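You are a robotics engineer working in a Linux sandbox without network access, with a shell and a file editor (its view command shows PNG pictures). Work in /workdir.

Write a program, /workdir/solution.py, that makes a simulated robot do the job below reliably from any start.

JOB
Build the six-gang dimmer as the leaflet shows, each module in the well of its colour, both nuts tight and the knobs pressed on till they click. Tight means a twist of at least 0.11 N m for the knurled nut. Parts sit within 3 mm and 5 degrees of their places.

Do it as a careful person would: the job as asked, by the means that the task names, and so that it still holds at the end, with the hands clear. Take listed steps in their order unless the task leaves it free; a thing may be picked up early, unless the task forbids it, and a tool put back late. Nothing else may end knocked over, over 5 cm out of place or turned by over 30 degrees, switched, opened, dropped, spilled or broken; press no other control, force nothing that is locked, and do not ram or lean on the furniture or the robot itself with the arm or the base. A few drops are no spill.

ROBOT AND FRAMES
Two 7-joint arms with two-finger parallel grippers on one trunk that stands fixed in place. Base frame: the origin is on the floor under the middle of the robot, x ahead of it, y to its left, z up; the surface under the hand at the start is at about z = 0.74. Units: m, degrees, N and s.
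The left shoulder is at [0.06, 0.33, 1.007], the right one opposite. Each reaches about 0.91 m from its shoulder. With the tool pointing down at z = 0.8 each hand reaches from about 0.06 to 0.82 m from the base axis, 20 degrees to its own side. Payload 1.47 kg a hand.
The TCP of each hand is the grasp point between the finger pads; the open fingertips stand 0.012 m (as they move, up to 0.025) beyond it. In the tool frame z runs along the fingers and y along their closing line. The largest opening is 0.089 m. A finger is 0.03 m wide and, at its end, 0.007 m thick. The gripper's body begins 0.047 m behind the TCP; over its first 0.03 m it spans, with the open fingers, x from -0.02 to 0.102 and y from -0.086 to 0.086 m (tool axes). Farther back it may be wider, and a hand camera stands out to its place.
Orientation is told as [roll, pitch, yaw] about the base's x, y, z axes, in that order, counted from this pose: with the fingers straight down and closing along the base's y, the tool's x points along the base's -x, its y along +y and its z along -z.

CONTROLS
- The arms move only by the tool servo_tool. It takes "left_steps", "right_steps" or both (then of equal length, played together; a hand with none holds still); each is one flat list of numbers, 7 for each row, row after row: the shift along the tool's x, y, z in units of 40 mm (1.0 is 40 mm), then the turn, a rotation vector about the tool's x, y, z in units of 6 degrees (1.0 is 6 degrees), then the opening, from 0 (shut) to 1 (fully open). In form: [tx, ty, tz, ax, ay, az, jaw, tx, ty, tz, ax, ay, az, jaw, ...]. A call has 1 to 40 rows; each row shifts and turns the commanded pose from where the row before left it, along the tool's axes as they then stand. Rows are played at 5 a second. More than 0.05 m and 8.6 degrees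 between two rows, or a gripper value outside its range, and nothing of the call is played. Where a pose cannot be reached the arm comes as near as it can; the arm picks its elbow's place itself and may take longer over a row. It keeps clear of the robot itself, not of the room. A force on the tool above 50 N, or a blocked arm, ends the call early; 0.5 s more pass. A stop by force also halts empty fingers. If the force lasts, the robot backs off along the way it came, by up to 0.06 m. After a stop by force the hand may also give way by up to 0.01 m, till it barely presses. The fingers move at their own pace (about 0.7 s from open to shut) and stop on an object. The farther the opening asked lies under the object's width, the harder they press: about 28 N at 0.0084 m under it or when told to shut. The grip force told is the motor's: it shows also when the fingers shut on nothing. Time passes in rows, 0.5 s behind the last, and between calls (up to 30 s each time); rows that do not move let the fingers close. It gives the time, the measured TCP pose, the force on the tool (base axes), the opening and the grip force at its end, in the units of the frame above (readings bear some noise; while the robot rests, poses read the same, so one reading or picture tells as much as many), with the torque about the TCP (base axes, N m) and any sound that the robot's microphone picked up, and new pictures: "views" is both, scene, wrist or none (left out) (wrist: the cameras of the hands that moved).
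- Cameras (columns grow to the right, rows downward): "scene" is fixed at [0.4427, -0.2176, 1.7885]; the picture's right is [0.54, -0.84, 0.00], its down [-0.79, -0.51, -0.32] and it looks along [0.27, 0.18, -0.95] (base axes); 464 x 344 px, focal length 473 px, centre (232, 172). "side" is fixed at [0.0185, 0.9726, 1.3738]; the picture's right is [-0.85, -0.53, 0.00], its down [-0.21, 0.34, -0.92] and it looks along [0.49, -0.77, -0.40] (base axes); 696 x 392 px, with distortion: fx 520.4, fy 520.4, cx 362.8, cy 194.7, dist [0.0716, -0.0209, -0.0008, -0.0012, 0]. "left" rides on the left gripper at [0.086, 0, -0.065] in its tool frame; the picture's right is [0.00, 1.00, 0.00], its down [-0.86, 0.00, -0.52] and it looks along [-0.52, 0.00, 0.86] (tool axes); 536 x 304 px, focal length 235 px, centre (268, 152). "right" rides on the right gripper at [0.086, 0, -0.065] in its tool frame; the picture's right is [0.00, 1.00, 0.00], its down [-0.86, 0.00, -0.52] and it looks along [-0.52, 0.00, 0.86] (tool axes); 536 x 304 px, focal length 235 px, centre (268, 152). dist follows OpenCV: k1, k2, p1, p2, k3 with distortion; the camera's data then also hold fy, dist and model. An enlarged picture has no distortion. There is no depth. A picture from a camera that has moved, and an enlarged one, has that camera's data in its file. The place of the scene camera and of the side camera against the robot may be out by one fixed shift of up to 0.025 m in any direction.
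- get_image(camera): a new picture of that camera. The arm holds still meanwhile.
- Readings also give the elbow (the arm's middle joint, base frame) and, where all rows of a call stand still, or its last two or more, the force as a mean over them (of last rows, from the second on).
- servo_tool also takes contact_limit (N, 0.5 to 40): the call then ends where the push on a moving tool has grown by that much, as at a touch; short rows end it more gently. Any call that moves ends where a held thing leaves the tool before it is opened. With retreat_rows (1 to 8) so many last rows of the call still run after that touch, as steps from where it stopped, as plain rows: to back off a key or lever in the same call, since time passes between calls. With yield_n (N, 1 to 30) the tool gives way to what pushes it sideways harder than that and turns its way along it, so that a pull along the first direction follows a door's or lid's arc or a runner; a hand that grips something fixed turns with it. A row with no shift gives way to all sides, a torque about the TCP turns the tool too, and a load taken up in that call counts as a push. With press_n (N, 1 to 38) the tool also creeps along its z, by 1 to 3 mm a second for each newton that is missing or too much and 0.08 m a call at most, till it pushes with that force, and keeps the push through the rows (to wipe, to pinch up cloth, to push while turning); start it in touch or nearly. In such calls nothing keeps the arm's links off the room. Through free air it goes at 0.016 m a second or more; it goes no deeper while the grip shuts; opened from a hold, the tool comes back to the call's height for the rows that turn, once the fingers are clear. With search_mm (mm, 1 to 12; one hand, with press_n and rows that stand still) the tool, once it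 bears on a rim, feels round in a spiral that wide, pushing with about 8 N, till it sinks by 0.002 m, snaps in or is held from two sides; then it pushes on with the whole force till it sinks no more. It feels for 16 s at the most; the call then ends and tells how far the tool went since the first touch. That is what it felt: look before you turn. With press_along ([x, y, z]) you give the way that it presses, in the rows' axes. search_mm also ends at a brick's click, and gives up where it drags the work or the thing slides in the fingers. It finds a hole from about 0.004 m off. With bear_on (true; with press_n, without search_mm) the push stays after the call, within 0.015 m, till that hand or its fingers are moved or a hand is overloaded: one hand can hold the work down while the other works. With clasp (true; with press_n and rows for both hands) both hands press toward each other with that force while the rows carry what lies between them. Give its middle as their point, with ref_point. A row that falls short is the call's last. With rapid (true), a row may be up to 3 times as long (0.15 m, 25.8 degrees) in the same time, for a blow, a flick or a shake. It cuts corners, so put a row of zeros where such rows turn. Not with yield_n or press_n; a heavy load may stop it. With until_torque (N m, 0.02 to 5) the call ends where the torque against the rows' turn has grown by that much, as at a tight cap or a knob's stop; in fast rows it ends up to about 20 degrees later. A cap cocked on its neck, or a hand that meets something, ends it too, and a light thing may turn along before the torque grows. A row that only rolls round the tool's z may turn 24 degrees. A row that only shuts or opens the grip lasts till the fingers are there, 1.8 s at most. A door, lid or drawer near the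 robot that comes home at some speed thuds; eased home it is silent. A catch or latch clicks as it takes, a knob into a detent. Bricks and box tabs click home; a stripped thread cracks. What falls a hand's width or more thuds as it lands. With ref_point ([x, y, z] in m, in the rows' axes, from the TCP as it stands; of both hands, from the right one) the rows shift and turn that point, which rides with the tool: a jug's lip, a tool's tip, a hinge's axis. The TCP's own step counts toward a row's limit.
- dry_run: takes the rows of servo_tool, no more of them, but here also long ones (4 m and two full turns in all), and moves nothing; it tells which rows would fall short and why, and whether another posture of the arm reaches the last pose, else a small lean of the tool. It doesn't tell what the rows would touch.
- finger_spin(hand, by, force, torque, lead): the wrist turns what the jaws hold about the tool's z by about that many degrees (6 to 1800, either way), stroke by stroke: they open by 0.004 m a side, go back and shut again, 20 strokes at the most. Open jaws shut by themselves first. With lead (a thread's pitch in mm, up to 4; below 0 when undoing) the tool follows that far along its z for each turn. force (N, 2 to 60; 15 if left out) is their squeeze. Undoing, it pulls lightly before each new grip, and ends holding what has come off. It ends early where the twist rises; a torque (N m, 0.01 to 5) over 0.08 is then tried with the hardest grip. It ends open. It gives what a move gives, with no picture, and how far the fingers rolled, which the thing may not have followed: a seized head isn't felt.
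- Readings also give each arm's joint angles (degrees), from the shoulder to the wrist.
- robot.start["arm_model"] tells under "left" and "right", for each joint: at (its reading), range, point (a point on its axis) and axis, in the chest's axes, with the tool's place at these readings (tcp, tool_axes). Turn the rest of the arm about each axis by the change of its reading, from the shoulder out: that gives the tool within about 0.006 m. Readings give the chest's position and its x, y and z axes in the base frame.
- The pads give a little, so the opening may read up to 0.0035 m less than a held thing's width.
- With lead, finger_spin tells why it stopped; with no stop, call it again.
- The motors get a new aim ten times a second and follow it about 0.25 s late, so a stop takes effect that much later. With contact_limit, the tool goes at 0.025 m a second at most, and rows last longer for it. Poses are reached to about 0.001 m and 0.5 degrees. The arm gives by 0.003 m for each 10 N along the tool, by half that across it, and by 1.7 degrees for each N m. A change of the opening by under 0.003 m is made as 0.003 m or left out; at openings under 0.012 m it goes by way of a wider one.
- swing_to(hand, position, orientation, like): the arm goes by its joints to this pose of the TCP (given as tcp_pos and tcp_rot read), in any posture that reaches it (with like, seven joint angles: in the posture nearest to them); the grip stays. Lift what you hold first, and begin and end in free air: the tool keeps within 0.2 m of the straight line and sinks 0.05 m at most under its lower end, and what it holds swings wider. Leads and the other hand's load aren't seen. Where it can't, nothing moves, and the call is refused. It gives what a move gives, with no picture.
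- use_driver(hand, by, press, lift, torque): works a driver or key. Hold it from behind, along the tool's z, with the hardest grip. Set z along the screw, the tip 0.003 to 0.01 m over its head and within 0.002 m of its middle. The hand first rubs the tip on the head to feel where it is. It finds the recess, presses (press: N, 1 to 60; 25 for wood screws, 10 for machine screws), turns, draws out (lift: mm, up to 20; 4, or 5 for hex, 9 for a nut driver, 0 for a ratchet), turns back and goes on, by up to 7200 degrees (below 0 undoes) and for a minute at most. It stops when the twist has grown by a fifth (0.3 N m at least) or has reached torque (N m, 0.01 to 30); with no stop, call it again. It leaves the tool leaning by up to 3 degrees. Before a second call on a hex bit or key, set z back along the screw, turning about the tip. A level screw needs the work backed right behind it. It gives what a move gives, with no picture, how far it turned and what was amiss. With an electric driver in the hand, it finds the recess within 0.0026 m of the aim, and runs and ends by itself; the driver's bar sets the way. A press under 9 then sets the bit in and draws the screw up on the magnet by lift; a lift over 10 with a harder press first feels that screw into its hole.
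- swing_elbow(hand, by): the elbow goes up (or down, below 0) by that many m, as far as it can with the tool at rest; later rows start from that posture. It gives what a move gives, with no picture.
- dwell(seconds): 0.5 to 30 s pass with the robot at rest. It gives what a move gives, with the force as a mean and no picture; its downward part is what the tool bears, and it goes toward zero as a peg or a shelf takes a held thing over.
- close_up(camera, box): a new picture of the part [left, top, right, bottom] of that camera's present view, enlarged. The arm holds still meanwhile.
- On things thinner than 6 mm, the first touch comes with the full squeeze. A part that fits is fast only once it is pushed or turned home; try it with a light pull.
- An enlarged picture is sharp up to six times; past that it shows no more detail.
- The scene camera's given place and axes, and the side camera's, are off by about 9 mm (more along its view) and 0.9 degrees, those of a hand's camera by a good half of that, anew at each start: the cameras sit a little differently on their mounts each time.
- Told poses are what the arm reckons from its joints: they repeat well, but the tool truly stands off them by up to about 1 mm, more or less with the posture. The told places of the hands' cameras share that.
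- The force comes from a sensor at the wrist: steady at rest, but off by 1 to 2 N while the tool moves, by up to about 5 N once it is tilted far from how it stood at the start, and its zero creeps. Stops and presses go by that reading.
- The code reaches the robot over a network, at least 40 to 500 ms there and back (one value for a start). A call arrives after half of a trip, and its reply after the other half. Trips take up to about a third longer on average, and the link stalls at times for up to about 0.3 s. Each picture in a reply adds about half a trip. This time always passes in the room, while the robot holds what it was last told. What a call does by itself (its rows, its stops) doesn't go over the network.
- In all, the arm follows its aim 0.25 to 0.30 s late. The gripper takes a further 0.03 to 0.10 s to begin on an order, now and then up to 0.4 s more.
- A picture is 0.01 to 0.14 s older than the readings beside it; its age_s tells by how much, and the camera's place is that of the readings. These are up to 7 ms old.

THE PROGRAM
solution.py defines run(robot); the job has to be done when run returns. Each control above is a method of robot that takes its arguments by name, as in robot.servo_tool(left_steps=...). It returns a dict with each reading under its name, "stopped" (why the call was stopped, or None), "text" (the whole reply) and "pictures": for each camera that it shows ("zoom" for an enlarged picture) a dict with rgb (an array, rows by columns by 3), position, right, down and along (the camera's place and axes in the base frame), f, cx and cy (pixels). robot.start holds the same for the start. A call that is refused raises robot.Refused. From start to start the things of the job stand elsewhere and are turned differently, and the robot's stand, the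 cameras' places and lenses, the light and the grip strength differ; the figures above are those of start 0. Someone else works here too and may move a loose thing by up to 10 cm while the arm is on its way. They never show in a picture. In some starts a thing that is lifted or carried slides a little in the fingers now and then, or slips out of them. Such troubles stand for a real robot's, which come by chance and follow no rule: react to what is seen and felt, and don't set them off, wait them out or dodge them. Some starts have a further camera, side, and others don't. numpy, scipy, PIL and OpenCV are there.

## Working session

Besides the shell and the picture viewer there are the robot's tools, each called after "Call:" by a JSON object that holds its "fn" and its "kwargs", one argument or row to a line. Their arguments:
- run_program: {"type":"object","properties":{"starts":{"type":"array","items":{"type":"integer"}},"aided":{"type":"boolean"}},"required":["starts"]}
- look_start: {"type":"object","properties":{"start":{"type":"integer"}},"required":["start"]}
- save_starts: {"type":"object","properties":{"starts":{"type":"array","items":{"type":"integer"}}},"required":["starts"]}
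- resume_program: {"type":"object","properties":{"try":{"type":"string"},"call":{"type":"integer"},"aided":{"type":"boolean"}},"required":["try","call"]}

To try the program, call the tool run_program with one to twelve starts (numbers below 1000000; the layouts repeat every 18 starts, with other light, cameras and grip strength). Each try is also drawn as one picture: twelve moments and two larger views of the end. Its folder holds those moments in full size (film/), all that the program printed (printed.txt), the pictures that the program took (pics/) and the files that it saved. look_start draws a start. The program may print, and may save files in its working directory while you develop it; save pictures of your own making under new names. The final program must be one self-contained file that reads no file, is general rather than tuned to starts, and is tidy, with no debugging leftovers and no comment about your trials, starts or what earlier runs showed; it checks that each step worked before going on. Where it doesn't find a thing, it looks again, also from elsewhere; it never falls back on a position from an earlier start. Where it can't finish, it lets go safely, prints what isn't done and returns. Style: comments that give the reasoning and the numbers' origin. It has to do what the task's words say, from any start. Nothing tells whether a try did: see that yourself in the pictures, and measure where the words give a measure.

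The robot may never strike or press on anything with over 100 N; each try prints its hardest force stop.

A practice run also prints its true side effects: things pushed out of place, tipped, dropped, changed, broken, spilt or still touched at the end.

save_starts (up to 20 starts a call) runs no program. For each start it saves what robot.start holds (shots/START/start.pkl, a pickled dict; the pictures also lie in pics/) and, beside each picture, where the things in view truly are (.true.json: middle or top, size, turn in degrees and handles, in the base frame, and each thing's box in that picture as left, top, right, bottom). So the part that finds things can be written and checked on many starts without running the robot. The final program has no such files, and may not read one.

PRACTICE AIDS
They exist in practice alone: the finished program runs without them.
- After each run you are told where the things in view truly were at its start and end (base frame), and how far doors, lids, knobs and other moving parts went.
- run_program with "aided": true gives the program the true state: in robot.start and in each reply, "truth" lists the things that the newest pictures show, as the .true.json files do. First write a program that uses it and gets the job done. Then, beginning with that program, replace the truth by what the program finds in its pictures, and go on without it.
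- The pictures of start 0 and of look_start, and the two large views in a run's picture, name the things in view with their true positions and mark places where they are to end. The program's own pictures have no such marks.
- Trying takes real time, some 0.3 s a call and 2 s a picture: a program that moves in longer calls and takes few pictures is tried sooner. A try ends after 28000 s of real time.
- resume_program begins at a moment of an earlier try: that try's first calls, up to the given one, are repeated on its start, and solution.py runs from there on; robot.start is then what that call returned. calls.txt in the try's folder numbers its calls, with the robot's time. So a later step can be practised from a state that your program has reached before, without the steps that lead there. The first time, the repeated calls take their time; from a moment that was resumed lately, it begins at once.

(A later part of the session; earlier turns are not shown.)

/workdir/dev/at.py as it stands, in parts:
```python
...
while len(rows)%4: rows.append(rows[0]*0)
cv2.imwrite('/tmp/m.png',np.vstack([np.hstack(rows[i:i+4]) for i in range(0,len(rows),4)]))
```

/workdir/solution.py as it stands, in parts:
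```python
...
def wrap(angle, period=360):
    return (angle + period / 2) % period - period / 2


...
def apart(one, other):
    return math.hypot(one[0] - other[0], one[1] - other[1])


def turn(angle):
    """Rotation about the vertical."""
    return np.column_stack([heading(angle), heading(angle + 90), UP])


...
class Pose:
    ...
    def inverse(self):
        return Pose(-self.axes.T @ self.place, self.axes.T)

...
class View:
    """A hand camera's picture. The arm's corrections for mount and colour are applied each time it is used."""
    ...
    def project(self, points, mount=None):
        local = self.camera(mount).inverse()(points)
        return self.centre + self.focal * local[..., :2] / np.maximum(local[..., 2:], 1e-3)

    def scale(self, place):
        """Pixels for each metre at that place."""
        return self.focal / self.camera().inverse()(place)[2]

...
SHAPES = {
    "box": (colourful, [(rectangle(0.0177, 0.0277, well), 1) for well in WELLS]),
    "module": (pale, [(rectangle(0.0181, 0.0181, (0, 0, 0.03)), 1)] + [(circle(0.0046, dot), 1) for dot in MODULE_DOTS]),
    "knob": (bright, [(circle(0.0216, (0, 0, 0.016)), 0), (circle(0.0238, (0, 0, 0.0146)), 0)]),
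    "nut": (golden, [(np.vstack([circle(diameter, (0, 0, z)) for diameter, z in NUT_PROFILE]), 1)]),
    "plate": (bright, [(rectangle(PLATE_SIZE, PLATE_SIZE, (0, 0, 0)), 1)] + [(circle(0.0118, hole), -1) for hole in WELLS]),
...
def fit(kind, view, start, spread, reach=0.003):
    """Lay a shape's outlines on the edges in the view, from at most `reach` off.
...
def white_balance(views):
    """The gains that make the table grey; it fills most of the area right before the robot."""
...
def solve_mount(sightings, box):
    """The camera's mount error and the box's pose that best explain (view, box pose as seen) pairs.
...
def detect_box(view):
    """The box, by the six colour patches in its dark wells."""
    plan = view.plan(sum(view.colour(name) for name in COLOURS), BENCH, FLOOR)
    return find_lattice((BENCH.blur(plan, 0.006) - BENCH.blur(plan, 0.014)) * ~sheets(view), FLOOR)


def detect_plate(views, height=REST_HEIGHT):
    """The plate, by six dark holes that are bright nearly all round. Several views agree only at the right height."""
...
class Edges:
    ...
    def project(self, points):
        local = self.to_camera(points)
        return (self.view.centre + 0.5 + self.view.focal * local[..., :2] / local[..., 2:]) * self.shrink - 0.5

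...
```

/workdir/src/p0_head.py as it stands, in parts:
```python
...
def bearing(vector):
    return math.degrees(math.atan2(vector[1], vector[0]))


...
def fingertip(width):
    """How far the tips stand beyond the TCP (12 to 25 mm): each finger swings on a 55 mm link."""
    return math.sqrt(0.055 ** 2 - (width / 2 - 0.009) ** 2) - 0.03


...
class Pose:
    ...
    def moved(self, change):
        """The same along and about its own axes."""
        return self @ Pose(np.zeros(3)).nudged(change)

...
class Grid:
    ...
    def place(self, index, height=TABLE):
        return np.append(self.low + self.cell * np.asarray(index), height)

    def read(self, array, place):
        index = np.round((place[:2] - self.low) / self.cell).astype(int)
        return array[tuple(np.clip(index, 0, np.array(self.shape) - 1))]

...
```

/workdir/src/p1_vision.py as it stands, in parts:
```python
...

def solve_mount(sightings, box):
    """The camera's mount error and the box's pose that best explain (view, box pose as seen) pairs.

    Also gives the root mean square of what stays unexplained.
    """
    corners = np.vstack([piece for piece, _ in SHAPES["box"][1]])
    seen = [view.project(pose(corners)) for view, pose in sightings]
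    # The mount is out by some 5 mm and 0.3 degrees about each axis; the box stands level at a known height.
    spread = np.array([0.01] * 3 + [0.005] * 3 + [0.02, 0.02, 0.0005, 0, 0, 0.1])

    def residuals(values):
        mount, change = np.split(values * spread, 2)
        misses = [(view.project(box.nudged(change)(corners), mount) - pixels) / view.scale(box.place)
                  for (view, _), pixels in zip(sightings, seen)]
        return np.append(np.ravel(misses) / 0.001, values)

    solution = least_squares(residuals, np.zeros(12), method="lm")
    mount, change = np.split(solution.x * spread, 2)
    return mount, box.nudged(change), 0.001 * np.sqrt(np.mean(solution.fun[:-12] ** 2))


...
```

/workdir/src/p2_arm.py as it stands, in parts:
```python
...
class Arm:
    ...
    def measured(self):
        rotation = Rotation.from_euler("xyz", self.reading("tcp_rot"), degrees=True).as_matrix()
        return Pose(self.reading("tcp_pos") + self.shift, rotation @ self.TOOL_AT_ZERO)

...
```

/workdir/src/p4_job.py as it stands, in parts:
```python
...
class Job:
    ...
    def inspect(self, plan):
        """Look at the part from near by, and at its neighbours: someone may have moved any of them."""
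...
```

```bash
cd /workdir && cat > dev/t37.py <<'EOF'
"""replay the calibration of plain runs"""
import sys, glob, re, json, pickle, importlib.util, numpy as np, cv2
spec=importlib.util.spec_from_file_location('S','/workdir/solution.py'); S=importlib.util.module_from_spec(spec); spec.loader.exec_module(S)
Pose=S.Pose
CAM=Pose((0.086,0,-0.065),S.Rotation.from_matrix(np.column_stack([(0,1,0),(-0.857,0,-0.515),(-0.515,0,0.857)])).as_matrix())
class A:
    def __init__(s): s.mount=np.zeros(6); s.balance=np.ones(3); s.width=0.02
def load(f,arm,w):
    p=json.load(open(f[:-3]+'json')); p['rgb']=cv2.imread(f)[...,::-1]
    axes=np.column_stack([p[k] for k in('right','down','along')])
    arm.measured=Pose(p['position'],S.Rotation.from_matrix(axes).as_matrix())@CAM.inverse(); arm.width=w
    return S.View(arm,p)
def groups(d):
    fs=[f for f in sorted(glob.glob(d+'/pics/*.png'),key=lambda f:int(re.findall(r'/(\d+)_[a-z]+\.png',f)[0])) if '/000_' not in f]
    i=0
    while True:
        sv=fs[i:i+12]; i+=12; z=[]
        while 'zoom' in fs[i]: z.append(fs[i]); i+=1
        arms={'left':A(),'right':A()}
        views=[load(f,arms['left' if 'left' in f else 'right'],0.02) for f in sv]
        for a in arms.values(): a.balance=S.white_balance([v for v in views if v.arm is a])
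        plate=max((S.detect_plate([v]) for v in views),key=lambda x:x[0])[1]
        box=max([b for b in map(S.detect_box,views) if S.apart(b[1].place,plate.place)>0.1],key=lambda x:x[0])[1]
        for k,name in enumerate(('right','left')[:len(z)//7]):
            yield name,arms[name],box,[load(f,arms[name],0.06) for f in z[7*k:7*k+7]]
        if len(z)>=14: return
if __name__=='__main__':
  for d in sys.argv[1:]:
    for name,arm,box,views in groups(d):
        sight=[];qs=[]
        for view in views:
            score,rough=S.detect_box(view)
            rough=Pose(rough.place,S.turn(box.yaw+S.wrap(rough.yaw-box.yaw,180)))
            pose,q=S.fit('box',view,rough,(0.01,0.01,0.01,0.02,0.02,0.1),0.008); qs.append(round(q,2))
            if score>0.05 and q>0.75: sight.append((view,pose))
        m,b,e=S.solve_mount(sight,box)
        corners=np.vstack([p for p,_ in S.SHAPES['box'][1]])
        per=[1000*np.sqrt(np.mean(((v.project(b(corners),m)-v.project(p(corners)))/v.scale(b.place))**2)) for v,p in sight]
        print(d[5:],name[0],'rms %.2f'%(e*1000),np.round(per,2),'q',min(qs),'m',np.round(m[:3]*1000,1),np.round(np.degrees(m[3:]),2),'box',np.round(b.place*1000,1),'%.1f'%b.yaw,flush=True)
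EOF
(python dev/t37.py runs/044* > /tmp/a.txt 2>&1 & python dev/t37.py runs/039* > /tmp/b.txt 2>&1; wait); cat /tmp/a.txt /tmp/b.txt | tr -s ' '
```

```text
044_start126016 r rms 0.12 [0.06 0.13 0.11 0.04 0.06 0.2 0.13] q 0.99 m [ 3.3 -2.6 -3.7] [-0.07 0.07 0.04] box [610.6 -78.7 743.8] 89.6
044_start126016 l rms 0.13 [0.06 0.16 0.17 0.1 0.09 0.11 0.17] q 0.99 m [ 0.5 0.7 -6. ] [0.01 0.12 0.09] box [609.7 -78. 743.9] 90.0
044_start144009 r rms 0.94 [2.02 0.59 0.42 0.65 0.34 0.47 0.82] q 1.0 m [ 4.5 4.3 -3.4] [ 0.11 -0.22 -0.28] box [610.9 19. 746.1] 90.7
044_start144009 r rms 0.87 [1.84 0.48 0.53 0.6 0.48 0.34 0.76] q 1.0 m [ 4.5 4. -3.5] [ 0.04 -0.22 -0.28] box [610.9 18.9 746.1] 90.7
044_start144009 r rms 0.35 [0.5 0.34 0.32 0.14 0.3 0.32 0.4 ] q 0.99 m [ 2.7 2.2 -2.4] [-0.13 0.02 0.01] box [610.8 19. 744.6] 90.5
044_start144009 l rms 0.11 [0.15 0.14 0.13 0.05 0.12 0.1 0.06] q 0.98 m [ 1.6 -0.3 -5.1] [0.17 0.1 0.03] box [610.4 19.5 744. ] 89.9
044_start27014 r rms 0.21 [0.41 0.11 0.14 0.23 0.07 0.06 0.24] q 1.0 m [ 3. 2.3 -0.8] [-0.49 0.47 0.63] box [609.7 119.8 743.3] 89.5
044_start27014 l rms 0.41 [0.76 0.35 0.45 0.16 0.25 0.25 0.33] q 0.99 m [-1. -1. 6.1] [-0.01 -0.35 -0.33] box [609.7 120.6 743.8] 90.3
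044_start45015 r rms 0.11 [0.12 0.09 0.08 0.1 0.12 0.14 0.08] q 1.0 m [-1.9 -1.7 11.3] [-0.17 -0.25 -0.15] box [611. 20. 743.7] 89.9
044_start45015 l rms 0.31 [0.48 0.39 0.34 0.03 0.31 0.12 0.19] q 1.0 m [-3.4 1.1 3.2] [-0.01 0.09 0.06] box [610.1 20.3 745.3] 89.5
044_start63006 r rms 0.17 [0.24 0.05 0.18 0.09 0.19 0.14 0.22] q 0.98 m [-1.2 -5.4 6.3] [-0.12 0.23 0.19] box [609.5 19.7 743.5] 90.2
044_start63006 l rms 0.12 [0.14 0.14 0.07 0.13 0.13 0.14 0.1 ] q 0.97 m [-0.7 -3.9 0.7] [ 0. -0.21 -0.15] box [610.1 20.5 744.5] 90.3
044_start720017 r rms 0.12 [0.07 0.14 0.09 0.16 0.11 0.13 0.12] q 0.99 m [-7.3 -2.5 6.5] [-0.2 -0.24 -0.16] box [610. 119.1 743.8] 90.1
044_start720017 l rms 0.16 [0.13 0.13 0.25 0.16 0.17 0.12 0.12] q 0.78 m [-0.6 -4.8 16.8] [ 0.4 -0.07 -0.06] box [609.9 120.3 744.2] 90.3
044_start72002 r rms 0.10 [0.07 0.12 0.08 0.11 0.07 0.1 0.15] q 0.99 m [-4.7 1.7 4.1] [-0.26 0.27 0.16] box [660.4 -78.8 743.8] 89.5
044_start72002 l rms 0.16 [0.29 0.15 0.18 0.08 0.12 0.08 0.12] q 0.97 m [ 1.5 -5. 3.6] [-0.07 -0.16 0.95] box [660.1 -78.5 743.7] 89.9
044_start7202 r rms 0.10 [0.1 0.12 0.11 0.06 0.14 0.06 0.1 ] q 0.99 m [-1.9 -1.1 0.1] [ 0.3 -0.16 -0.1 ] box [660. -80. 743.9] 89.4
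044_start7202 l rms 0.14 [0.1 0.09 0.07 0.12 0.19 0.24 0.09] q 0.99 m [1.1 3.3 2.1] [-0.24 0.2 0.13] box [659.7 -80.1 744.4] 90.1
044_start7230 r rms 0.13 [0.14 0.06 0.13 0.13 0.15 0.2 0.05] q 0.99 m [2.7 4.9 0.9] [-0.53 0.01 -0.01] box [660.3 -30.4 743.9] 89.6
044_start7230 l rms 0.09 [0.07 0.08 0.11 0.06 0.04 0.08 0.14] q 0.96 m [-4.4 5.2 -3.9] [ 0.11 0.09 -0.21] box [660.2 -29.8 744.2] 89.9
044_start7249 r rms 0.08 [0.12 0.05 0.05 0.05 0.08 0.13 0.03] q 1.0 m [ 1.6 2.1 -8.8] [0.04 0.1 0.29] box [610.6 120.5 743.9] 90.4
044_start7249 l rms 0.09 [0.05 0.03 0.05 0.11 0.08 0.15 0.13] q 0.99 m [ 5.2 -2.2 -1.6] [-0. -0.12 -0.09] box [610.3 120.6 744.1] 89.9
044_start81008 r rms 0.12 [0.13 0.15 0.09 0.13 0.09 0.1 0.11] q 1.0 m [ 0.4 -1.5 -4.4] [-0.02 0.49 0.36] box [609.8 119.7 743.7] 90.0
044_start81008 l rms 0.36 [0.76 0.23 0.28 0.15 0.15 0.17 0.36] q 1.0 m [-3.3 -0.6 -5.1] [-0.11 0.13 0.21] box [608.1 119.7 742.2] 89.6
044_start99000 r rms 0.14 [0.19 0.09 0.08 0.06 0.15 0.18 0.18] q 0.99 m [-4. 2.2 -0.9] [-0.07 -0.24 -0.08] box [611.3 20.3 743.6] 90.1
044_start99000 l rms 0.11 [0.1 0.13 0.13 0.06 0.11 0.09 0.11] q 0.96 m [ 1.5 -3.8 -13.1] [ 0.21 -0.38 -0.22] box [611.1 20. 744.1] 90.6
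039_start180008 r rms 0.26 [0.52 0.16 0.14 0.26 0.16 0.15 0.22] q 0.99 m [ 1.8 0.3 -0.5] [-0.01 0.25 -0.15] box [610. 120.2 744.5] 90.7
039_start180008 l rms 0.09 [0.11 0.05 0.09 0.09 0.05 0.08 0.1 ] q 0.99 m [0.6 1. 4.6] [ 0.46 -0.02 -0.01] box [610.4 119.9 744.4] 89.7
039_start18004 r rms 0.14 [0.07 0.18 0.12 0.08 0.22 0.15 0.08] q 0.99 m [-2.5 1.6 -7.7] [ 0.05 -0.38 -0.22] box [610.1 20.9 743.8] 89.6
039_start18004 l rms 0.11 [0.18 0.08 0.07 0.11 0.07 0.09 0.11] q 0.99 m [ 4.7 -0.7 7.6] [0.32 0.04 0.04] box [610. 21. 744.4] 89.8
039_start1801 r rms 0.11 [0.07 0.07 0.12 0.2 0.06 0.08 0.13] q 1.0 m [-1.7 0.7 -2.9] [-0.78 -0.2 -0.12] box [609.6 19.9 744.1] 90.5
039_start1801 l rms 0.12 [0.05 0.05 0.15 0.16 0.11 0.12 0.15] q 0.98 m [0.2 0.4 1.1] [-0.54 0.03 0.02] box [610.2 21. 744. ] 90.0
039_start306 r rms 0.10 [0.11 0.05 0.09 0.09 0.1 0.08 0.15] q 0.99 m [ 1.1 0.9 -2.5] [-0.27 -0.24 -0.16] box [609.3 21.3 743.6] 89.6
039_start306 l rms 0.07 [0.09 0.08 0.05 0.05 0.07 0.04 0.11] q 0.98 m [ 3.7 -0.9 -5.6] [-0.28 0.15 0.07] box [609.2 19.9 744.2] 90.1
039_start360009 r rms 0.37 [0.79 0.17 0.24 0.24 0.16 0.23 0.34] q 0.99 m [-1.6 -3.6 1.9] [-0.43 0.29 0.29] box [609.8 22.5 743.6] 90.2
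039_start360009 l rms 0.11 [0.1 0.12 0.16 0.06 0.1 0.07 0.1 ] q 0.98 m [-4.3 -3. 8.6] [-0.15 0.24 0.14] box [609.6 21.4 743.7] 90.1
039_start36005 r rms 0.17 [0.22 0.1 0.21 0.18 0.16 0.07 0.21] q 0.99 m [ 0.5 -0.1 -8.5] [0.27 0.11 0.07] box [610.9 20.9 743.6] 89.9
039_start36005 l rms 0.14 [0.15 0.09 0.08 0.15 0.21 0.18 0.04] q 0.96 m [2.3 1. 0.3] [-0.17 -0.2 -0.11] box [611.3 21.3 744.5] 90.8
039_start3602 r rms 0.12 [0.06 0.19 0.1 0.12 0.11 0.12 0.06] q 1.0 m [-1. -4.6 -1.7] [-0.44 -0.17 -0.1 ] box [660.1 -80.7 743.9] 89.9
039_start3602 l rms 0.11 [0.11 0.13 0.08 0.1 0.16 0.09 0.1 ] q 1.0 m [ 0.4 -3.8 3.2] [-0.39 0.03 0.11] box [659.9 -80.4 744.1] 90.1
039_start540010 r rms 0.20 [0.26 0.11 0.09 0.11 0.26 0.15 0.28] q 1.0 m [-6.5 -2.9 -0.1] [-0.27 0.27 0.12] box [608.5 19.1 743.7] 90.1
039_start540010 l rms 0.12 [0.17 0.15 0.11 0.06 0.12 0.11 0.11] q 0.99 m [ 2.6 -0.1 -11.2] [-0.2 -0.06 -0.05] box [609. 18.7 744.7] 90.0
039_start54006 r rms 0.12 [0.2 0.1 0.06 0.21 0.06 0.04 0.07] q 0.99 m [-0. 1.8 -1.2] [-0.08 0.1 0.01] box [610.6 19.3 743.8] 89.9
039_start54006 l rms 0.17 [0.24 0.23 0.12 0.06 0.2 0.11 0.15] q 0.93 m [1.3 6.4 6.9] [ 0.19 -0.15 -0.12] box [609.5 19.3 744.4] 90.3
039_start900011 r rms 0.20 [0.34 0.2 0.19 0.09 0.13 0.14 0.19] q 0.99 m [ 4. -2.2 8.3] [0.13 0.19 0.03] box [660.2 -30.7 743.4] 89.8
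039_start900011 l rms 0.14 [0.24 0.06 0.06 0.17 0.1 0.05 0.19] q 0.99 m [ 0.7 -0.2 -0.4] [ 0.04 -0.54 -0.28] box [658.5 -30.3 743.9] 89.8
039_start90007 r rms 0.07 [0.08 0.04 0.05 0.06 0.1 0.08 0.04] q 1.0 m [-1. 0.5 -0. ] [ 0.11 -0.26 -0.23] box [610.7 120.9 743.8] 90.0
039_start90007 l rms 0.13 [0.15 0.08 0.07 0.2 0.12 0.09 0.15] q 0.99 m [ -4.5 -0.3 -12. ] [-0.15 -0.2 -0.08] box [610.2 121.1 743.9] 90.4
039_start9003 r rms 0.18 [0.12 0.15 0.26 0.16 0.22 0.21 0.12] q 1.0 m [-0.9 -1.1 0.9] [ 0.35 -0.69 -0.57] box [610.9 68.4 744.3] 90.0
039_start9003 l rms 0.16 [0.14 0.08 0.18 0.22 0.12 0.12 0.21] q 0.99 m [ 1.4 -2. 5.8] [ 0.18 -0.19 -0.12] box [609.9 69.4 744.6] 89.3
```

```bash
cd /workdir && cat > dev/t38.py <<'EOF'
import glob,re
res={}
for l in open('/tmp/a.txt').read().splitlines()+open('/tmp/b.txt').read().splitlines():
    w=l.replace('[',' ').split(); res.setdefault(w[0],[]).append((w[1],w[4]))
for run,v in res.items():
    L=[l.split() for l in open(f'runs/{run}/calls.txt')]
    idx=[i for i,l in enumerate(L) if l[-1]=='close_up']
    for k,(a,r) in enumerate(v):
        i=idx[7*k]; j=idx[7*k+1]; h=i-1
        while L[h][-1] not in('close_up','get_image'): h-=1
        print(r,run,a,' '.join('%s%.1f'%(L[n][-1][:2],float(L[n][1])-float(L[n-1][1])) for n in range(h+1,j+1)))
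EOF
python dev/t38.py | sort -rn | head -50; grep -hE "calibrate|look/travel" runs/038_start280/log.txt | grep -E "#|FIT" | head -0; awk '$1>38 && $1<110' runs/038_start280/log.txt | grep -E "#.*(servo|swing)|MOUNT" | cut -c1-190 | head -24
```

```text
2.02 044_start144009 r se9.4 cl0.1 se2.1 sw3.0 se3.8 cl0.1
1.84 044_start144009 r se9.4 cl0.0 se2.2 sw3.2 se3.9 cl0.0
0.79 039_start360009 r se11.4 cl0.3 se2.2 sw3.2 se4.1 cl0.2
0.76 044_start81008 l se2.7 sw3.0 se3.4 cl0.5 se5.0 cl0.4
0.76 044_start27014 l se2.4 sw3.3 se3.1 cl0.1 se4.5 cl0.2
0.52 039_start180008 r se12.1 cl0.1 se2.1 sw3.1 se4.3 cl0.1
0.5 044_start144009 r sw9.2 se3.7 cl0.1 se4.3 cl0.1
0.48 044_start45015 l se2.3 sw2.9 se3.5 cl0.1 se4.4 cl0.1
0.41 044_start27014 r se12.4 cl0.1 se2.2 sw3.2 se4.3 cl0.2
0.34 039_start900011 r se11.4 cl0.2 se4.5 cl0.1
0.29 044_start72002 l se2.6 sw2.7 se4.2 cl0.2 se4.6 cl0.3
0.26 039_start540010 r se11.3 cl0.1 se2.0 sw2.9 se3.8 cl0.2
0.24 044_start63006 r se12.6 cl0.4 se2.5 sw3.1 se4.1 cl0.3
0.24 039_start900011 l se2.4 sw2.6 se3.9 cl0.1 se4.5 cl0.2
0.24 039_start54006 l se2.3 sw2.9 se3.4 cl0.2 se4.5 cl0.1
0.22 039_start36005 r se11.1 cl0.4 se2.4 sw3.2 se4.1 cl0.4
0.2 039_start54006 r se11.8 cl0.1 se2.1 sw2.9 se3.9 cl0.1
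0.19 044_start99000 r se11.9 cl0.2 se2.1 sw3.1 se4.0 cl0.1
0.18 039_start18004 l se2.0 sw2.3 se3.4 cl0.1 se4.5 cl0.0
0.17 039_start540010 l se2.1 sw2.8 se3.6 cl0.2 se4.5 cl0.2
0.15 044_start144009 l se2.2 sw2.1 se3.4 cl0.1 se4.5 cl0.1
0.15 039_start90007 l se2.1 sw2.3 se3.0 cl0.1 se4.5 cl0.0
0.15 039_start36005 l se2.7 sw2.4 se3.7 cl0.4 se4.8 cl0.4
0.14 044_start7230 r se9.2 cl0.3 se4.7 cl0.3
0.14 044_start63006 l se2.5 sw2.3 se3.7 cl0.3 se4.8 cl0.3
0.14 039_start9003 l se2.0 sw3.1 se3.3 cl0.0 se4.3 cl0.1
0.13 044_start81008 r se9.7 cl0.5 se2.6 sw3.4 se4.7 cl0.4
0.13 044_start720017 l se2.4 sw2.5 se3.2 cl0.2 se4.5 cl0.2
0.12 044_start7249 r se9.5 cl0.1 se2.1 sw3.1 se4.3 cl0.1
0.12 044_start45015 r se8.6 cl0.1 se4.6 cl0.1
0.12 039_start9003 r se9.9 cl0.1 se2.0 sw3.0 se4.0 cl0.0
0.11 039_start3602 l se2.2 sw1.8 se4.0 cl0.1 se4.5 cl0.1
0.11 039_start306 r se11.4 cl0.1 se4.6 cl0.1
0.11 039_start180008 l se2.2 sw2.5 se3.1 cl0.1 se4.6 cl0.1
0.1 044_start99000 l se2.5 sw2.3 se3.7 cl0.2 se4.5 cl0.2
0.1 044_start7202 r se9.8 cl0.1 se4.4 cl0.1
0.1 044_start7202 l se2.4 sw2.5 se4.1 cl0.1 se4.5 cl0.1
0.1 039_start360009 l se2.3 sw3.1 se3.6 cl0.3 se4.8 cl0.3
0.09 039_start306 l se2.2 sw2.2 se3.5 cl0.1 se4.6 cl0.1
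0.08 039_start90007 r se11.2 cl0.1 se1.9 sw3.1 se4.2 cl0.1
0.07 044_start7230 l se2.6 sw2.1 se4.0 cl0.4 se4.7 cl0.3
0.07 044_start72002 r se11.7 cl0.3 se2.3 sw3.2 se3.8 cl0.3
0.07 044_start720017 r se10.6 cl0.2 se2.1 sw3.4 se4.3 cl0.2
0.07 039_start1801 r se11.1 cl0.0 se4.5 cl0.0
0.07 039_start18004 r se11.0 cl0.1 se2.1 sw3.0 se3.8 cl0.1
0.06 044_start126016 r se11.6 cl0.3 se2.2 sw2.8 se3.6 cl0.2
0.06 044_start126016 l se2.4 sw2.0 se3.9 cl0.3 se4.7 cl0.3
0.06 039_start3602 r se10.9 cl0.2 se2.1 sw3.0 se3.6 cl0.1
0.05 044_start7249 l se2.3 sw3.2 se3.3 cl0.1 se4.4 cl0.1
0.05 039_start1801 l se2.2 sw2.1 se3.6 cl0.0 se4.4 cl0.1
  39.3 survey/travel #25 r servo 7  [570.0, -409.6, 1000.7] [0.3, 30.8, -180.0] F [-0.2, 0.2, 0.0] w 19.5 [-65, -17, 54, 133, 36, 31, -36] 
  41.5 survey/travel #27 r servo 7  [410.4, -419.6, 1000.2] [-0.1, 31.0, 179.8] F [0.0, 0.2, 0.2] w 19.5 [-50, -50, 28, 157, 48, 49, -52] 
  52.6 look/travel #29 r servo 15  [552.9, -19.8, 856.2] [0.2, 31.1, -147.8] F [0.0, 0.2, 0.3] w 59.5 [-92, -31, 126, 122, 71, 18, -52] 
  54.8 travel/park #31 r servo 5  [553.2, -19.6, 935.7] [0.2, 31.1, -147.8] F [0.2, 0.3, 0.1] w 59.5 [-77, -25, 107, 122, 53, 26, -37] 
  57.9 travel/park #32 r swing 0  [419.4, -450.2, 999.8] [-0.1, 0.1, -179.9] F [-0.1, 0.1, 0.3] w 59.5 [-16, -19, -2, 130, -1, 68, -18] 
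  61.7 look/travel #33 r servo 16  [609.8, 16.2, 883.7] [0.2, 0.1, 112.4] F [-0.2, 0.2, 0.1] w 59.5 [21, 42, 17, 73, -12, 68, 106] 
  64.2 look/travel #35 r servo 6  [610.0, 16.3, 984.4] [-0.1, 0.0, 111.9] F [-0.1, 0.1, 0.1] w 59.5 [22, 39, 17, 60, -11, 82, 105] 
  68.0 look/travel #37 r servo 14  [610.3, 15.7, 884.3] [0.0, 0.0, -167.8] F [0.0, 0.2, 0.2] w 59.5 [12, 44, 30, 73, -22, 69, 31] 
  73.2 look/travel #39 r servo 20  [609.6, 15.8, 984.6] [0.0, 0.3, -37.8] F [-0.1, 0.2, 0.0] w 59.5 [6, 48, 52, 58, -35, 88, -95] 
  76.3 look/travel #41 r servo 10  [610.4, 15.8, 964.6] [0.0, 0.0, -87.9] F [0.0, 0.1, 0.0] w 59.5 [7, 46, 45, 62, -30, 83, -46] 
  78.6 look/travel #43 r servo 6  [610.0, 16.0, 873.8] [-0.1, 0.0, -87.9] F [0.0, 0.0, 0.0] w 59.5 [5, 48, 43, 73, -32, 71, -44] 
  78.6 learn_bench/calibrate MOUNT [1.2, 0.3, -7.0] [0.17, -0.12, -0.03] box [610.5, 19.9, 743.4] 90.20 rms 0.13 7
  80.8 travel/park #45 r servo 5  [599.9, 15.7, 953.9] [0.0, 0.0, -87.9] F [-0.1, 0.1, 0.0] w 59.5 [5, 44, 46, 68, -30, 80, -44] 
  83.0 travel/park #46 r swing 0  [419.6, -450.2, 999.7] [-0.1, 0.3, 179.7] F [0.1, 0.2, 0.0] w 59.5 [-16, -19, -2, 130, 0, 68, -18] 
  86.6 look/travel #47 l servo 15  [551.6, 49.0, 855.1] [-0.1, 31.1, 150.0] F [0.0, 0.6, 0.7] w 59.5 [16, 16, 11, 132, -22, 2, 18] 
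  91.2 look/travel #49 l servo 17  [610.2, 15.8, 884.3] [0.0, -0.1, -109.6] F [-0.5, 0.8, -0.2] w 59.5 [34, 36, -7, 80, 4, 64, 98] 
  93.6 look/travel #51 l servo 6  [610.0, 16.0, 984.4] [0.0, -0.1, -109.6] F [0.1, 0.6, -0.2] w 59.5 [34, 34, -7, 68, 4, 79, 98] 
  97.5 look/travel #53 l servo 14  [609.8, 15.8, 883.8] [-0.1, -0.2, 170.3] F [-0.1, 0.8, 0.0] w 59.5 [25, 37, 6, 80, -4, 64, 22] 
 102.7 look/travel #55 l servo 20  [610.1, 16.2, 984.5] [0.0, 0.2, 40.4] F [0.1, 0.5, 0.3] w 59.5 [11, 37, 29, 67, -17, 80, -101] 
 105.8 look/travel #57 l servo 10  [610.2, 16.1, 963.8] [0.2, 0.1, 90.3] F [-0.1, 0.1, 0.1] w 59.5 [16, 35, 21, 70, -12, 76, -54] 
 108.2 look/travel #59 l servo 6  [610.2, 15.5, 874.0] [0.0, -0.1, 90.2] F [-0.2, 0.5, 0.2] w 59.5 [16, 38, 20, 80, -14, 64, -52] 
 108.2 learn_bench/calibrate MOUNT [-0.9, -1.8, 8.1] [0.13, 0.08, 0.03] box [610.0, 20.3, 744.0] 89.86 rms 0.08 7
```

```bash
cd /workdir && cat > dev/t39.py <<'EOF'
from t37 import *
import inspect
src=inspect.getsource(S.solve_mount).replace('0.02, 0.02, 0.0005, 0','0.02, 0.02, 0, 0').replace('def solve_mount','def solve1'); exec(src,S.__dict__)
out={}
for d in sys.argv[2:]:
    for name,arm,box,views in groups(d):
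        sight=[]
        for view in views:
            score,rough=S.detect_box(view)
            rough=Pose(rough.place,S.turn(box.yaw+S.wrap(rough.yaw-box.yaw,180)))
            pose,q=S.fit('box',view,rough,(0.01,0.01,0.01,0.02,0.02,0.1),0.008); sight.append((view,pose))
        m0,b0,e0=S.solve_mount(sight,box); m,b,e=S.solve1(sight[1:],box)
        # effect on the x of a part seen at the fingertips of the upright hand
        def heldx(mount):
            c=CAM.moved(mount); ray=c.axes@CAM.inverse()((0,0,0.015)); t=(0.015-c.place[2])/ray[2]; return (c.place+t*ray)[:2]*1000
        loo=np.array([np.append(heldx(r[0]),r[1].place[:2]*1000) for r in (S.solve1(sight[1:k]+sight[k+1:],box) for k in range(1,7))])
        print(d[5:],name[0],'rms %.2f>%.2f'%(e0*1000,e*1000),'box',np.round(b0.place*1000,1),'>',np.round(b.place[:2]*1000,1),'dheld',np.round(heldx(m)-heldx(m0),1),'loo',np.round(loo.std(0)*5**.5,2),flush=True)
        out[d,name]=(m0,m,arm.balance)
pickle.dump(out,open(sys.argv[1],'wb'))
EOF
cd dev; (python t39.py /tmp/a.pkl ../runs/044* > /tmp/a2.txt 2>&1 & python t39.py /tmp/b.pkl ../runs/039* > /tmp/b2.txt 2>&1; wait); cat /tmp/a2.txt /tmp/b2.txt | tr -s ' ' | cut -c4-; cd ..; grep -hE "insert/see_held FIT.* knob" runs/0[23]*/log.txt | cut -c1-150 | tail -22
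```

```text
044_start126016 r rms 0.12>0.12 box [610.6 -78.7 743.8] > [610.6 -78.7] dheld [-0.2 0. ] loo [0.45 0.21 0.08 0.12]
044_start126016 l rms 0.13>0.14 box [609.7 -78. 743.9] > [609.7 -78. ] dheld [-0.1 0. ] loo [0.27 0.45 0.12 0.12]
044_start144009 r rms 0.94>0.24 box [610.9 19. 746.1] > [611. 18.7] dheld [ 2.7 -1.8] loo [0.78 0.53 0.09 0.26]
044_start144009 r rms 0.87>0.28 box [610.9 18.9 746.1] > [611. 18.6] dheld [ 2.7 -1.6] loo [1.06 0.76 0.07 0.38]
044_start144009 r rms 0.35>0.28 box [610.8 19. 744.6] > [610.8 19. ] dheld [ 0.9 -0.4] loo [0.8 0.8 0.12 0.32]
044_start144009 l rms 0.11>0.10 box [610.4 19.5 744. ] > [610.4 19.5] dheld [ 0. -0.1] loo [0.31 0.21 0.09 0.09]
044_start27014 r rms 0.21>0.09 box [609.7 119.8 743.3] > [609.6 120.1] dheld [-0.9 0.3] loo [0.32 0.14 0.09 0.05]
044_start27014 l rms 0.41>0.25 box [609.7 120.6 743.8] > [609.7 120.5] dheld [-0.3 -0.7] loo [1.1 0.45 0.08 0.34]
044_start45015 r rms 0.11>0.10 box [611. 20. 743.7] > [611. 20.] dheld [-0.4 -0.1] loo [0.3 0.18 0.05 0.08]
044_start45015 l rms 0.31>0.23 box [610.1 20.3 745.3] > [610.1 20.4] dheld [1.8 0.4] loo [0.76 0.57 0.05 0.3 ]
044_start63006 r rms 0.17>0.15 box [609.5 19.7 743.5] > [609.5 19.8] dheld [-0.7 0.2] loo [0.31 0.4 0.16 0.05]
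044_start63006 l rms 0.12>0.12 box [610.1 20.5 744.5] > [610.1 20.5] dheld [ 0.6 -0.1] loo [0.15 0.29 0.09 0.05]
044_start720017 r rms 0.12>0.13 box [610. 119.1 743.8] > [610. 119.1] dheld [-0.3 -0. ] loo [0.23 0.34 0.13 0.08]
044_start720017 l rms 0.16>0.16 box [609.9 120.3 744.2] > [609.9 120.3] dheld [ 0.2 -0.1] loo [0.54 0.24 0.13 0.14]
044_start72002 r rms 0.10>0.11 box [660.4 -78.8 743.8] > [660.4 -78.8] dheld [-0.2 -0. ] loo [0.38 0.2 0.08 0.08]
044_start72002 l rms 0.16>0.16 box [660.1 -78.5 743.7] > [660.3 -78.2] dheld [-0.4 0.1] loo [0.6 0.38 0.15 0.15]
044_start7202 r rms 0.10>0.10 box [660. -80. 743.9] > [659.9 -80. ] dheld [-0.1 0.1] loo [0.23 0.24 0.05 0.1 ]
044_start7202 l rms 0.14>0.14 box [659.7 -80.1 744.4] > [659.7 -80.1] dheld [ 0.5 -0. ] loo [0.18 0.23 0.06 0.09]
044_start7230 r rms 0.13>0.12 box [660.3 -30.4 743.9] > [660.4 -30.4] dheld [-0.2 -0.1] loo [0.11 0.32 0.11 0.07]
044_start7230 l rms 0.09>0.09 box [660.2 -29.8 744.2] > [660.2 -29.8] dheld [ 0.3 -0. ] loo [0.49 0.15 0.03 0.12]
044_start7249 r rms 0.08>0.07 box [610.6 120.5 743.9] > [610.5 120.6] dheld [-0.2 0.1] loo [0.14 0.13 0.05 0.05]
044_start7249 l rms 0.09>0.10 box [610.3 120.6 744.1] > [610.3 120.6] dheld [0.2 0. ] loo [0.3 0.15 0.05 0.06]
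044_start81008 r rms 0.12>0.11 box [609.8 119.7 743.7] > [609.8 119.8] dheld [-0.4 0.1] loo [0.28 0.31 0.13 0.14]
044_start81008 l rms 0.36>0.15 box [608.1 119.7 742.2] > [608.2 119.7] dheld [-2.4 0.6] loo [0.49 0.22 0.1 0.14]
044_start99000 r rms 0.14>0.12 box [611.3 20.3 743.6] > [611.3 20.3] dheld [-0.6 0.1] loo [0.21 0.38 0.09 0.09]
044_start99000 l rms 0.11>0.11 box [611.1 20. 744.1] > [611.1 20. ] dheld [ 0.1 -0.1] loo [0.33 0.31 0.12 0.08]
039_start180008 r rms 0.26>0.10 box [610. 120.2 744.5] > [610.2 120. ] dheld [ 0.5 -0.3] loo [0.2 0.21 0.07 0.08]
039_start180008 l rms 0.09>0.08 box [610.4 119.9 744.4] > [610.4 119.9] dheld [ 0.5 -0. ] loo [0.23 0.1 0.03 0.07]
039_start18004 r rms 0.14>0.14 box [610.1 20.9 743.8] > [610.1 20.9] dheld [-0.3 0. ] loo [0.4 0.31 0.11 0.13]
039_start18004 l rms 0.11>0.08 box [610. 21. 744.4] > [610. 21.] dheld [0.5 0.1] loo [0.25 0.07 0.04 0.05]
039_start1801 r rms 0.11>0.12 box [609.6 19.9 744.1] > [609.6 19.9] dheld [ 0.1 -0. ] loo [0.25 0.29 0.07 0.08]
039_start1801 l rms 0.12>0.13 box [610.2 21. 744. ] > [610.2 21. ] dheld [ 0. -0.] loo [0.18 0.39 0.12 0.08]
039_start306 r rms 0.10>0.09 box [609.3 21.3 743.6] > [609.3 21.3] dheld [-0.5 0. ] loo [0.23 0.33 0.04 0.09]
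039_start306 l rms 0.07>0.06 box [609.2 19.9 744.2] > [609.2 19.9] dheld [ 0.3 -0.1] loo [0.21 0.14 0.04 0.05]
039_start360009 r rms 0.37>0.15 box [609.8 22.5 743.6] > [609.8 22.6] dheld [-0.6 0.7] loo [0.6 0.3 0.04 0.17]
039_start360009 l rms 0.11>0.11 box [609.6 21.4 743.7] > [609.7 21.4] dheld [-0.4 0.1] loo [0.33 0.21 0.07 0.11]
039_start36005 r rms 0.17>0.15 box [610.9 20.9 743.6] > [610.9 21. ] dheld [-0.5 0.2] loo [0.3 0.51 0.07 0.18]
039_start36005 l rms 0.14>0.13 box [611.3 21.3 744.5] > [611.2 21.3] dheld [ 0.6 -0.1] loo [0.21 0.27 0.1 0.07]
039_start3602 r rms 0.12>0.12 box [660.1 -80.7 743.9] > [660.1 -80.6] dheld [-0.1 -0. ] loo [0.38 0.24 0.09 0.1 ]
039_start3602 l rms 0.11>0.10 box [659.9 -80.4 744.1] > [659.9 -80.3] dheld [0.2 0.1] loo [0.21 0.21 0.07 0.06]
039_start540010 r rms 0.20>0.17 box [608.5 19.1 743.7] > [608.6 19.1] dheld [-0.3 -0.2] loo [0.38 0.5 0.17 0.07]
039_start540010 l rms 0.12>0.10 box [609. 18.7 744.7] > [609. 18.7] dheld [ 0.9 -0. ] loo [0.22 0.36 0.1 0.06]
039_start54006 r rms 0.12>0.09 box [610.6 19.3 743.8] > [610.6 19.3] dheld [-0.3 -0.2] loo [0.31 0.12 0.04 0.07]
039_start54006 l rms 0.17>0.14 box [609.5 19.3 744.4] > [609.4 19.3] dheld [ 0.5 -0.2] loo [0.43 0.26 0.11 0.1 ]
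039_start900011 r rms 0.20>0.14 box [660.2 -30.7 743.4] > [660.3 -30.7] dheld [-0.8 -0.2] loo [0.44 0.22 0.13 0.08]
039_start900011 l rms 0.14>0.08 box [658.5 -30.3 743.9] > [658.5 -30.3] dheld [-0.1 0.2] loo [0.14 0.2 0.05 0.06]
039_start90007 r rms 0.07>0.06 box [610.7 120.9 743.8] > [610.8 120.9] dheld [-0.3 -0. ] loo [0.11 0.09 0.04 0.04]
039_start90007 l rms 0.13>0.12 box [610.2 121.1 743.9] > [610.2 121.1] dheld [-0.1 0.1] loo [0.42 0.19 0.1 0.07]
039_start9003 r rms 0.18>0.19 box [610.9 68.4 744.3] > [610.9 68.4] dheld [ 0.3 -0. ] loo [0.4 0.5 0.16 0.17]
039_start9003 l rms 0.16>0.16 box [609.9 69.4 744.6] > [609.9 69.4] dheld [0.8 0. ] loo [0.55 0.35 0.06 0.18]
1469.1 insert/see_held FIT 179 knob q 0.93 [582.2, 55.2, 808.2] yaw 89.9 d [-0.9, -1.2, -0.1] [0.0, 0.0, 0.0]
1607.6 insert/see_held FIT 208 knob q 0.89 [581.3, 19.1, 805.4] yaw 90.1 d [-1.2, -0.9, -0.1] [0.0, 0.0, 0.0]
1656.1 insert/see_held FIT 212 knob q 0.93 [639.3, -14.6, 806.2] yaw -90.5 d [-0.7, 0.7, -0.5] [0.0, 0.0, 0.0]
1702.4 insert/see_held FIT 216 knob q 0.93 [640.7, 21.5, 804.5] yaw -90.1 d [-0.8, 0.2, -0.5] [0.0, 0.0, 0.0]
1778.6 insert/see_held FIT 223 knob q 0.92 [641.4, 56.7, 805.6] yaw -90.3 d [-0.9, 0.5, -0.1] [0.0, 0.0, 0.0]
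 860.2 insert/see_held FIT 79 knob q 0.87 [581.9, -15.1, 786.4] yaw -90.4 d [0.0, -0.1, -0.6] [0.0, 0.0, 0.0]
1024.1 insert/see_held FIT 92 knob q 0.95 [641.3, -15.4, 786.4] yaw -90.1 d [0.0, -0.2, -0.1] [0.0, 0.0, 0.0]
1147.2 insert/see_held FIT 95 knob q 0.95 [641.3, 56.5, 786.7] yaw 89.7 d [-0.0, 0.0, 0.2] [0.0, 0.0, 0.0]
1147.0 insert/see_held FIT 107 knob q 0.79 [690.3, -29.3, 787.1] yaw 90.0 d [0.0, 0.3, 0.7] [0.0, 0.0, 0.0]
1473.0 insert/see_held FIT 152 knob q 0.79 [642.5, 155.8, 787.5] yaw -89.9 d [0.0, 0.1, 0.7] [0.0, 0.0, 0.0]
1438.3 insert/see_held FIT 194 knob q 0.76 [641.8, 55.3, 786.6] yaw -90.6 d [0.0, -0.3, -0.4] [0.0, 0.0, 0.0]
1441.6 insert/see_held FIT 195 knob q 0.57 [641.3, 55.6, 778.8] yaw -90.6 d [0.0, 0.0, -0.1] [0.0, 0.0, 0.0]
1988.2 insert/see_held FIT 300 knob q 0.98 [641.1, 55.0, 787.7] yaw -89.7 d [0.0, 0.1, 1.0] [0.0, 0.0, 0.0]
1991.4 insert/see_held FIT 301 knob q 0.88 [640.6, 55.7, 779.7] yaw -89.6 d [0.0, -0.1, -0.6] [0.0, 0.0, 0.0]
1126.6 insert/see_held FIT 210 knob q 0.81 [581.1, 56.0, 785.8] yaw 90.4 d [-0.0, 0.2, -2.2] [0.0, 0.0, 0.0]
1129.8 insert/see_held FIT 211 knob q 0.77 [580.3, 56.0, 779.0] yaw 90.4 d [0.0, -0.2, 0.6] [0.0, 0.0, 0.0]
1444.3 insert/see_held FIT 350 knob q 0.61 [581.5, -15.3, 787.0] yaw -89.3 d [0.0, -0.1, -0.1] [0.0, 0.0, 0.0]
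1447.2 insert/see_held FIT 351 knob q 0.55 [581.0, -14.8, 779.5] yaw -89.3 d [-0.0, 0.1, 0.1] [0.0, 0.0, 0.0]
1639.5 insert/see_held FIT 395 knob q 0.66 [580.8, 56.7, 786.7] yaw 90.0 d [0.0, -0.4, 0.1] [0.0, 0.0, 0.0]
1642.1 insert/see_held FIT 396 knob q 0.88 [580.5, 56.4, 779.3] yaw 89.9 d [0.0, 0.1, -0.2] [0.0, 0.0, 0.0]
1955.9 insert/see_held FIT 363 knob q 0.78 [640.3, -16.1, 786.3] yaw -89.6 d [0.0, 0.1, -0.1] [0.0, 0.0, 0.0]
1959.0 insert/see_held FIT 364 knob q 0.96 [640.1, -15.3, 779.0] yaw -89.5 d [0.0, 0.2, 0.2] [0.0, 0.0, 0.0]
```

```bash
cd /workdir/dev && cat > t40.py <<'EOF'
from t37 import *
cal={**pickle.load(open('/tmp/a.pkl','rb')),**pickle.load(open('/tmp/b.pkl','rb'))}
cases={'044_start81008':[1346.2,1653.2,1806.7,2087.7,2131.8,2252.5],'039_start36005':[922.9,1013.2,1103.2],'039_start540010':[1351.8],'044_start126016':[998.0],'044_start144009':[1068.5],'044_start7202':[834.8]}
ims=[]
for run,ts in cases.items():
    d='../runs/'+run
    T=[float(l.split()[1]) for l in open(d+'/calls.txt') if l.split()[-1] in('get_image','close_up')]
    fs=[f for f in sorted(glob.glob(d+'/pics/*.png'),key=lambda f:int(re.findall(r'/(\d+)_[a-z]+\.png',f)[0])) if '/000_' not in f]
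    for t in ts:
        k=T.index(t); name='left' if 'left' in fs[k-4] else 'right'
        arm=A(); arm.mount,_,arm.balance=cal[d,name]
        v=load(fs[k-2],arm,0.0235)
        p=arm.measured((0,0,S.fingertip(0.024))); p[2]=S.TABLE
        start=Pose(p,S.turn(S.bearing(arm.measured.axes[:,1])+90))
        pose,q0=S.fit('knob',v,start,(0.005,0.002,0,0,0,0),0.008); held=arm.measured.inverse()@pose; res=[]
        for j in (k-1,k):
            v=load(fs[j],arm,0.0235); e=arm.measured@held
            pose,q=S.fit('knob',v,e,(0,0.0003,0.005,0,0,0),0.009); res.append('q %.2f dz %.1f'%(q,1000*(pose.place[2]-e.place[2])))
            if q>=0.4: held=arm.measured.inverse()@pose
        print(run,t,name,'%.2f'%q0,res); ims.append(cv2.resize(cv2.imread(fs[k]),(320,182)))
while len(ims)%5: ims.append(ims[0]*0)
cv2.imwrite('/tmp/m.png',np.vstack([np.hstack(ims[i:i+5]) for i in range(0,len(ims),5)]))
EOF
python t40.py
```

```text
044_start81008 1346.2 left 0.75 ['q 0.65 dz -0.0', 'q 0.35 dz -5.3']
044_start81008 1653.2 left 0.67 ['q 0.48 dz -0.4', 'q 0.63 dz 1.1']
044_start81008 1806.7 left 0.52 ['q 0.53 dz 0.0', 'q 0.38 dz -9.5']
044_start81008 2087.7 left 0.77 ['q 0.69 dz -0.0', 'q 0.60 dz 1.7']
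044_start81008 2131.8 left 0.71 ['q 0.64 dz -0.0', 'q 0.50 dz 0.4']
044_start81008 2252.5 left 0.69 ['q 0.72 dz 0.0', 'q 0.42 dz 1.8']
039_start36005 922.9 left 0.94 ['q 0.93 dz -0.0', 'q 0.82 dz -0.1']
039_start36005 1013.2 right 0.74 ['q 0.87 dz 0.2', 'q 0.84 dz -0.6']
039_start36005 1103.2 left 0.78 ['q 0.78 dz 0.1', 'q 0.80 dz -0.2']
039_start540010 1351.8 left 0.98 ['q 0.98 dz 0.0', 'q 0.61 dz 0.6']
044_start126016 998.0 right 0.91 ['q 0.91 dz 0.0', 'q 0.82 dz 0.1']
044_start144009 1068.5 left 0.91 ['q 0.67 dz -0.6', 'q 0.80 dz -0.0']
044_start7202 834.8 right 0.85 ['q 0.83 dz -0.0', 'q 0.83 dz -0.0']
```

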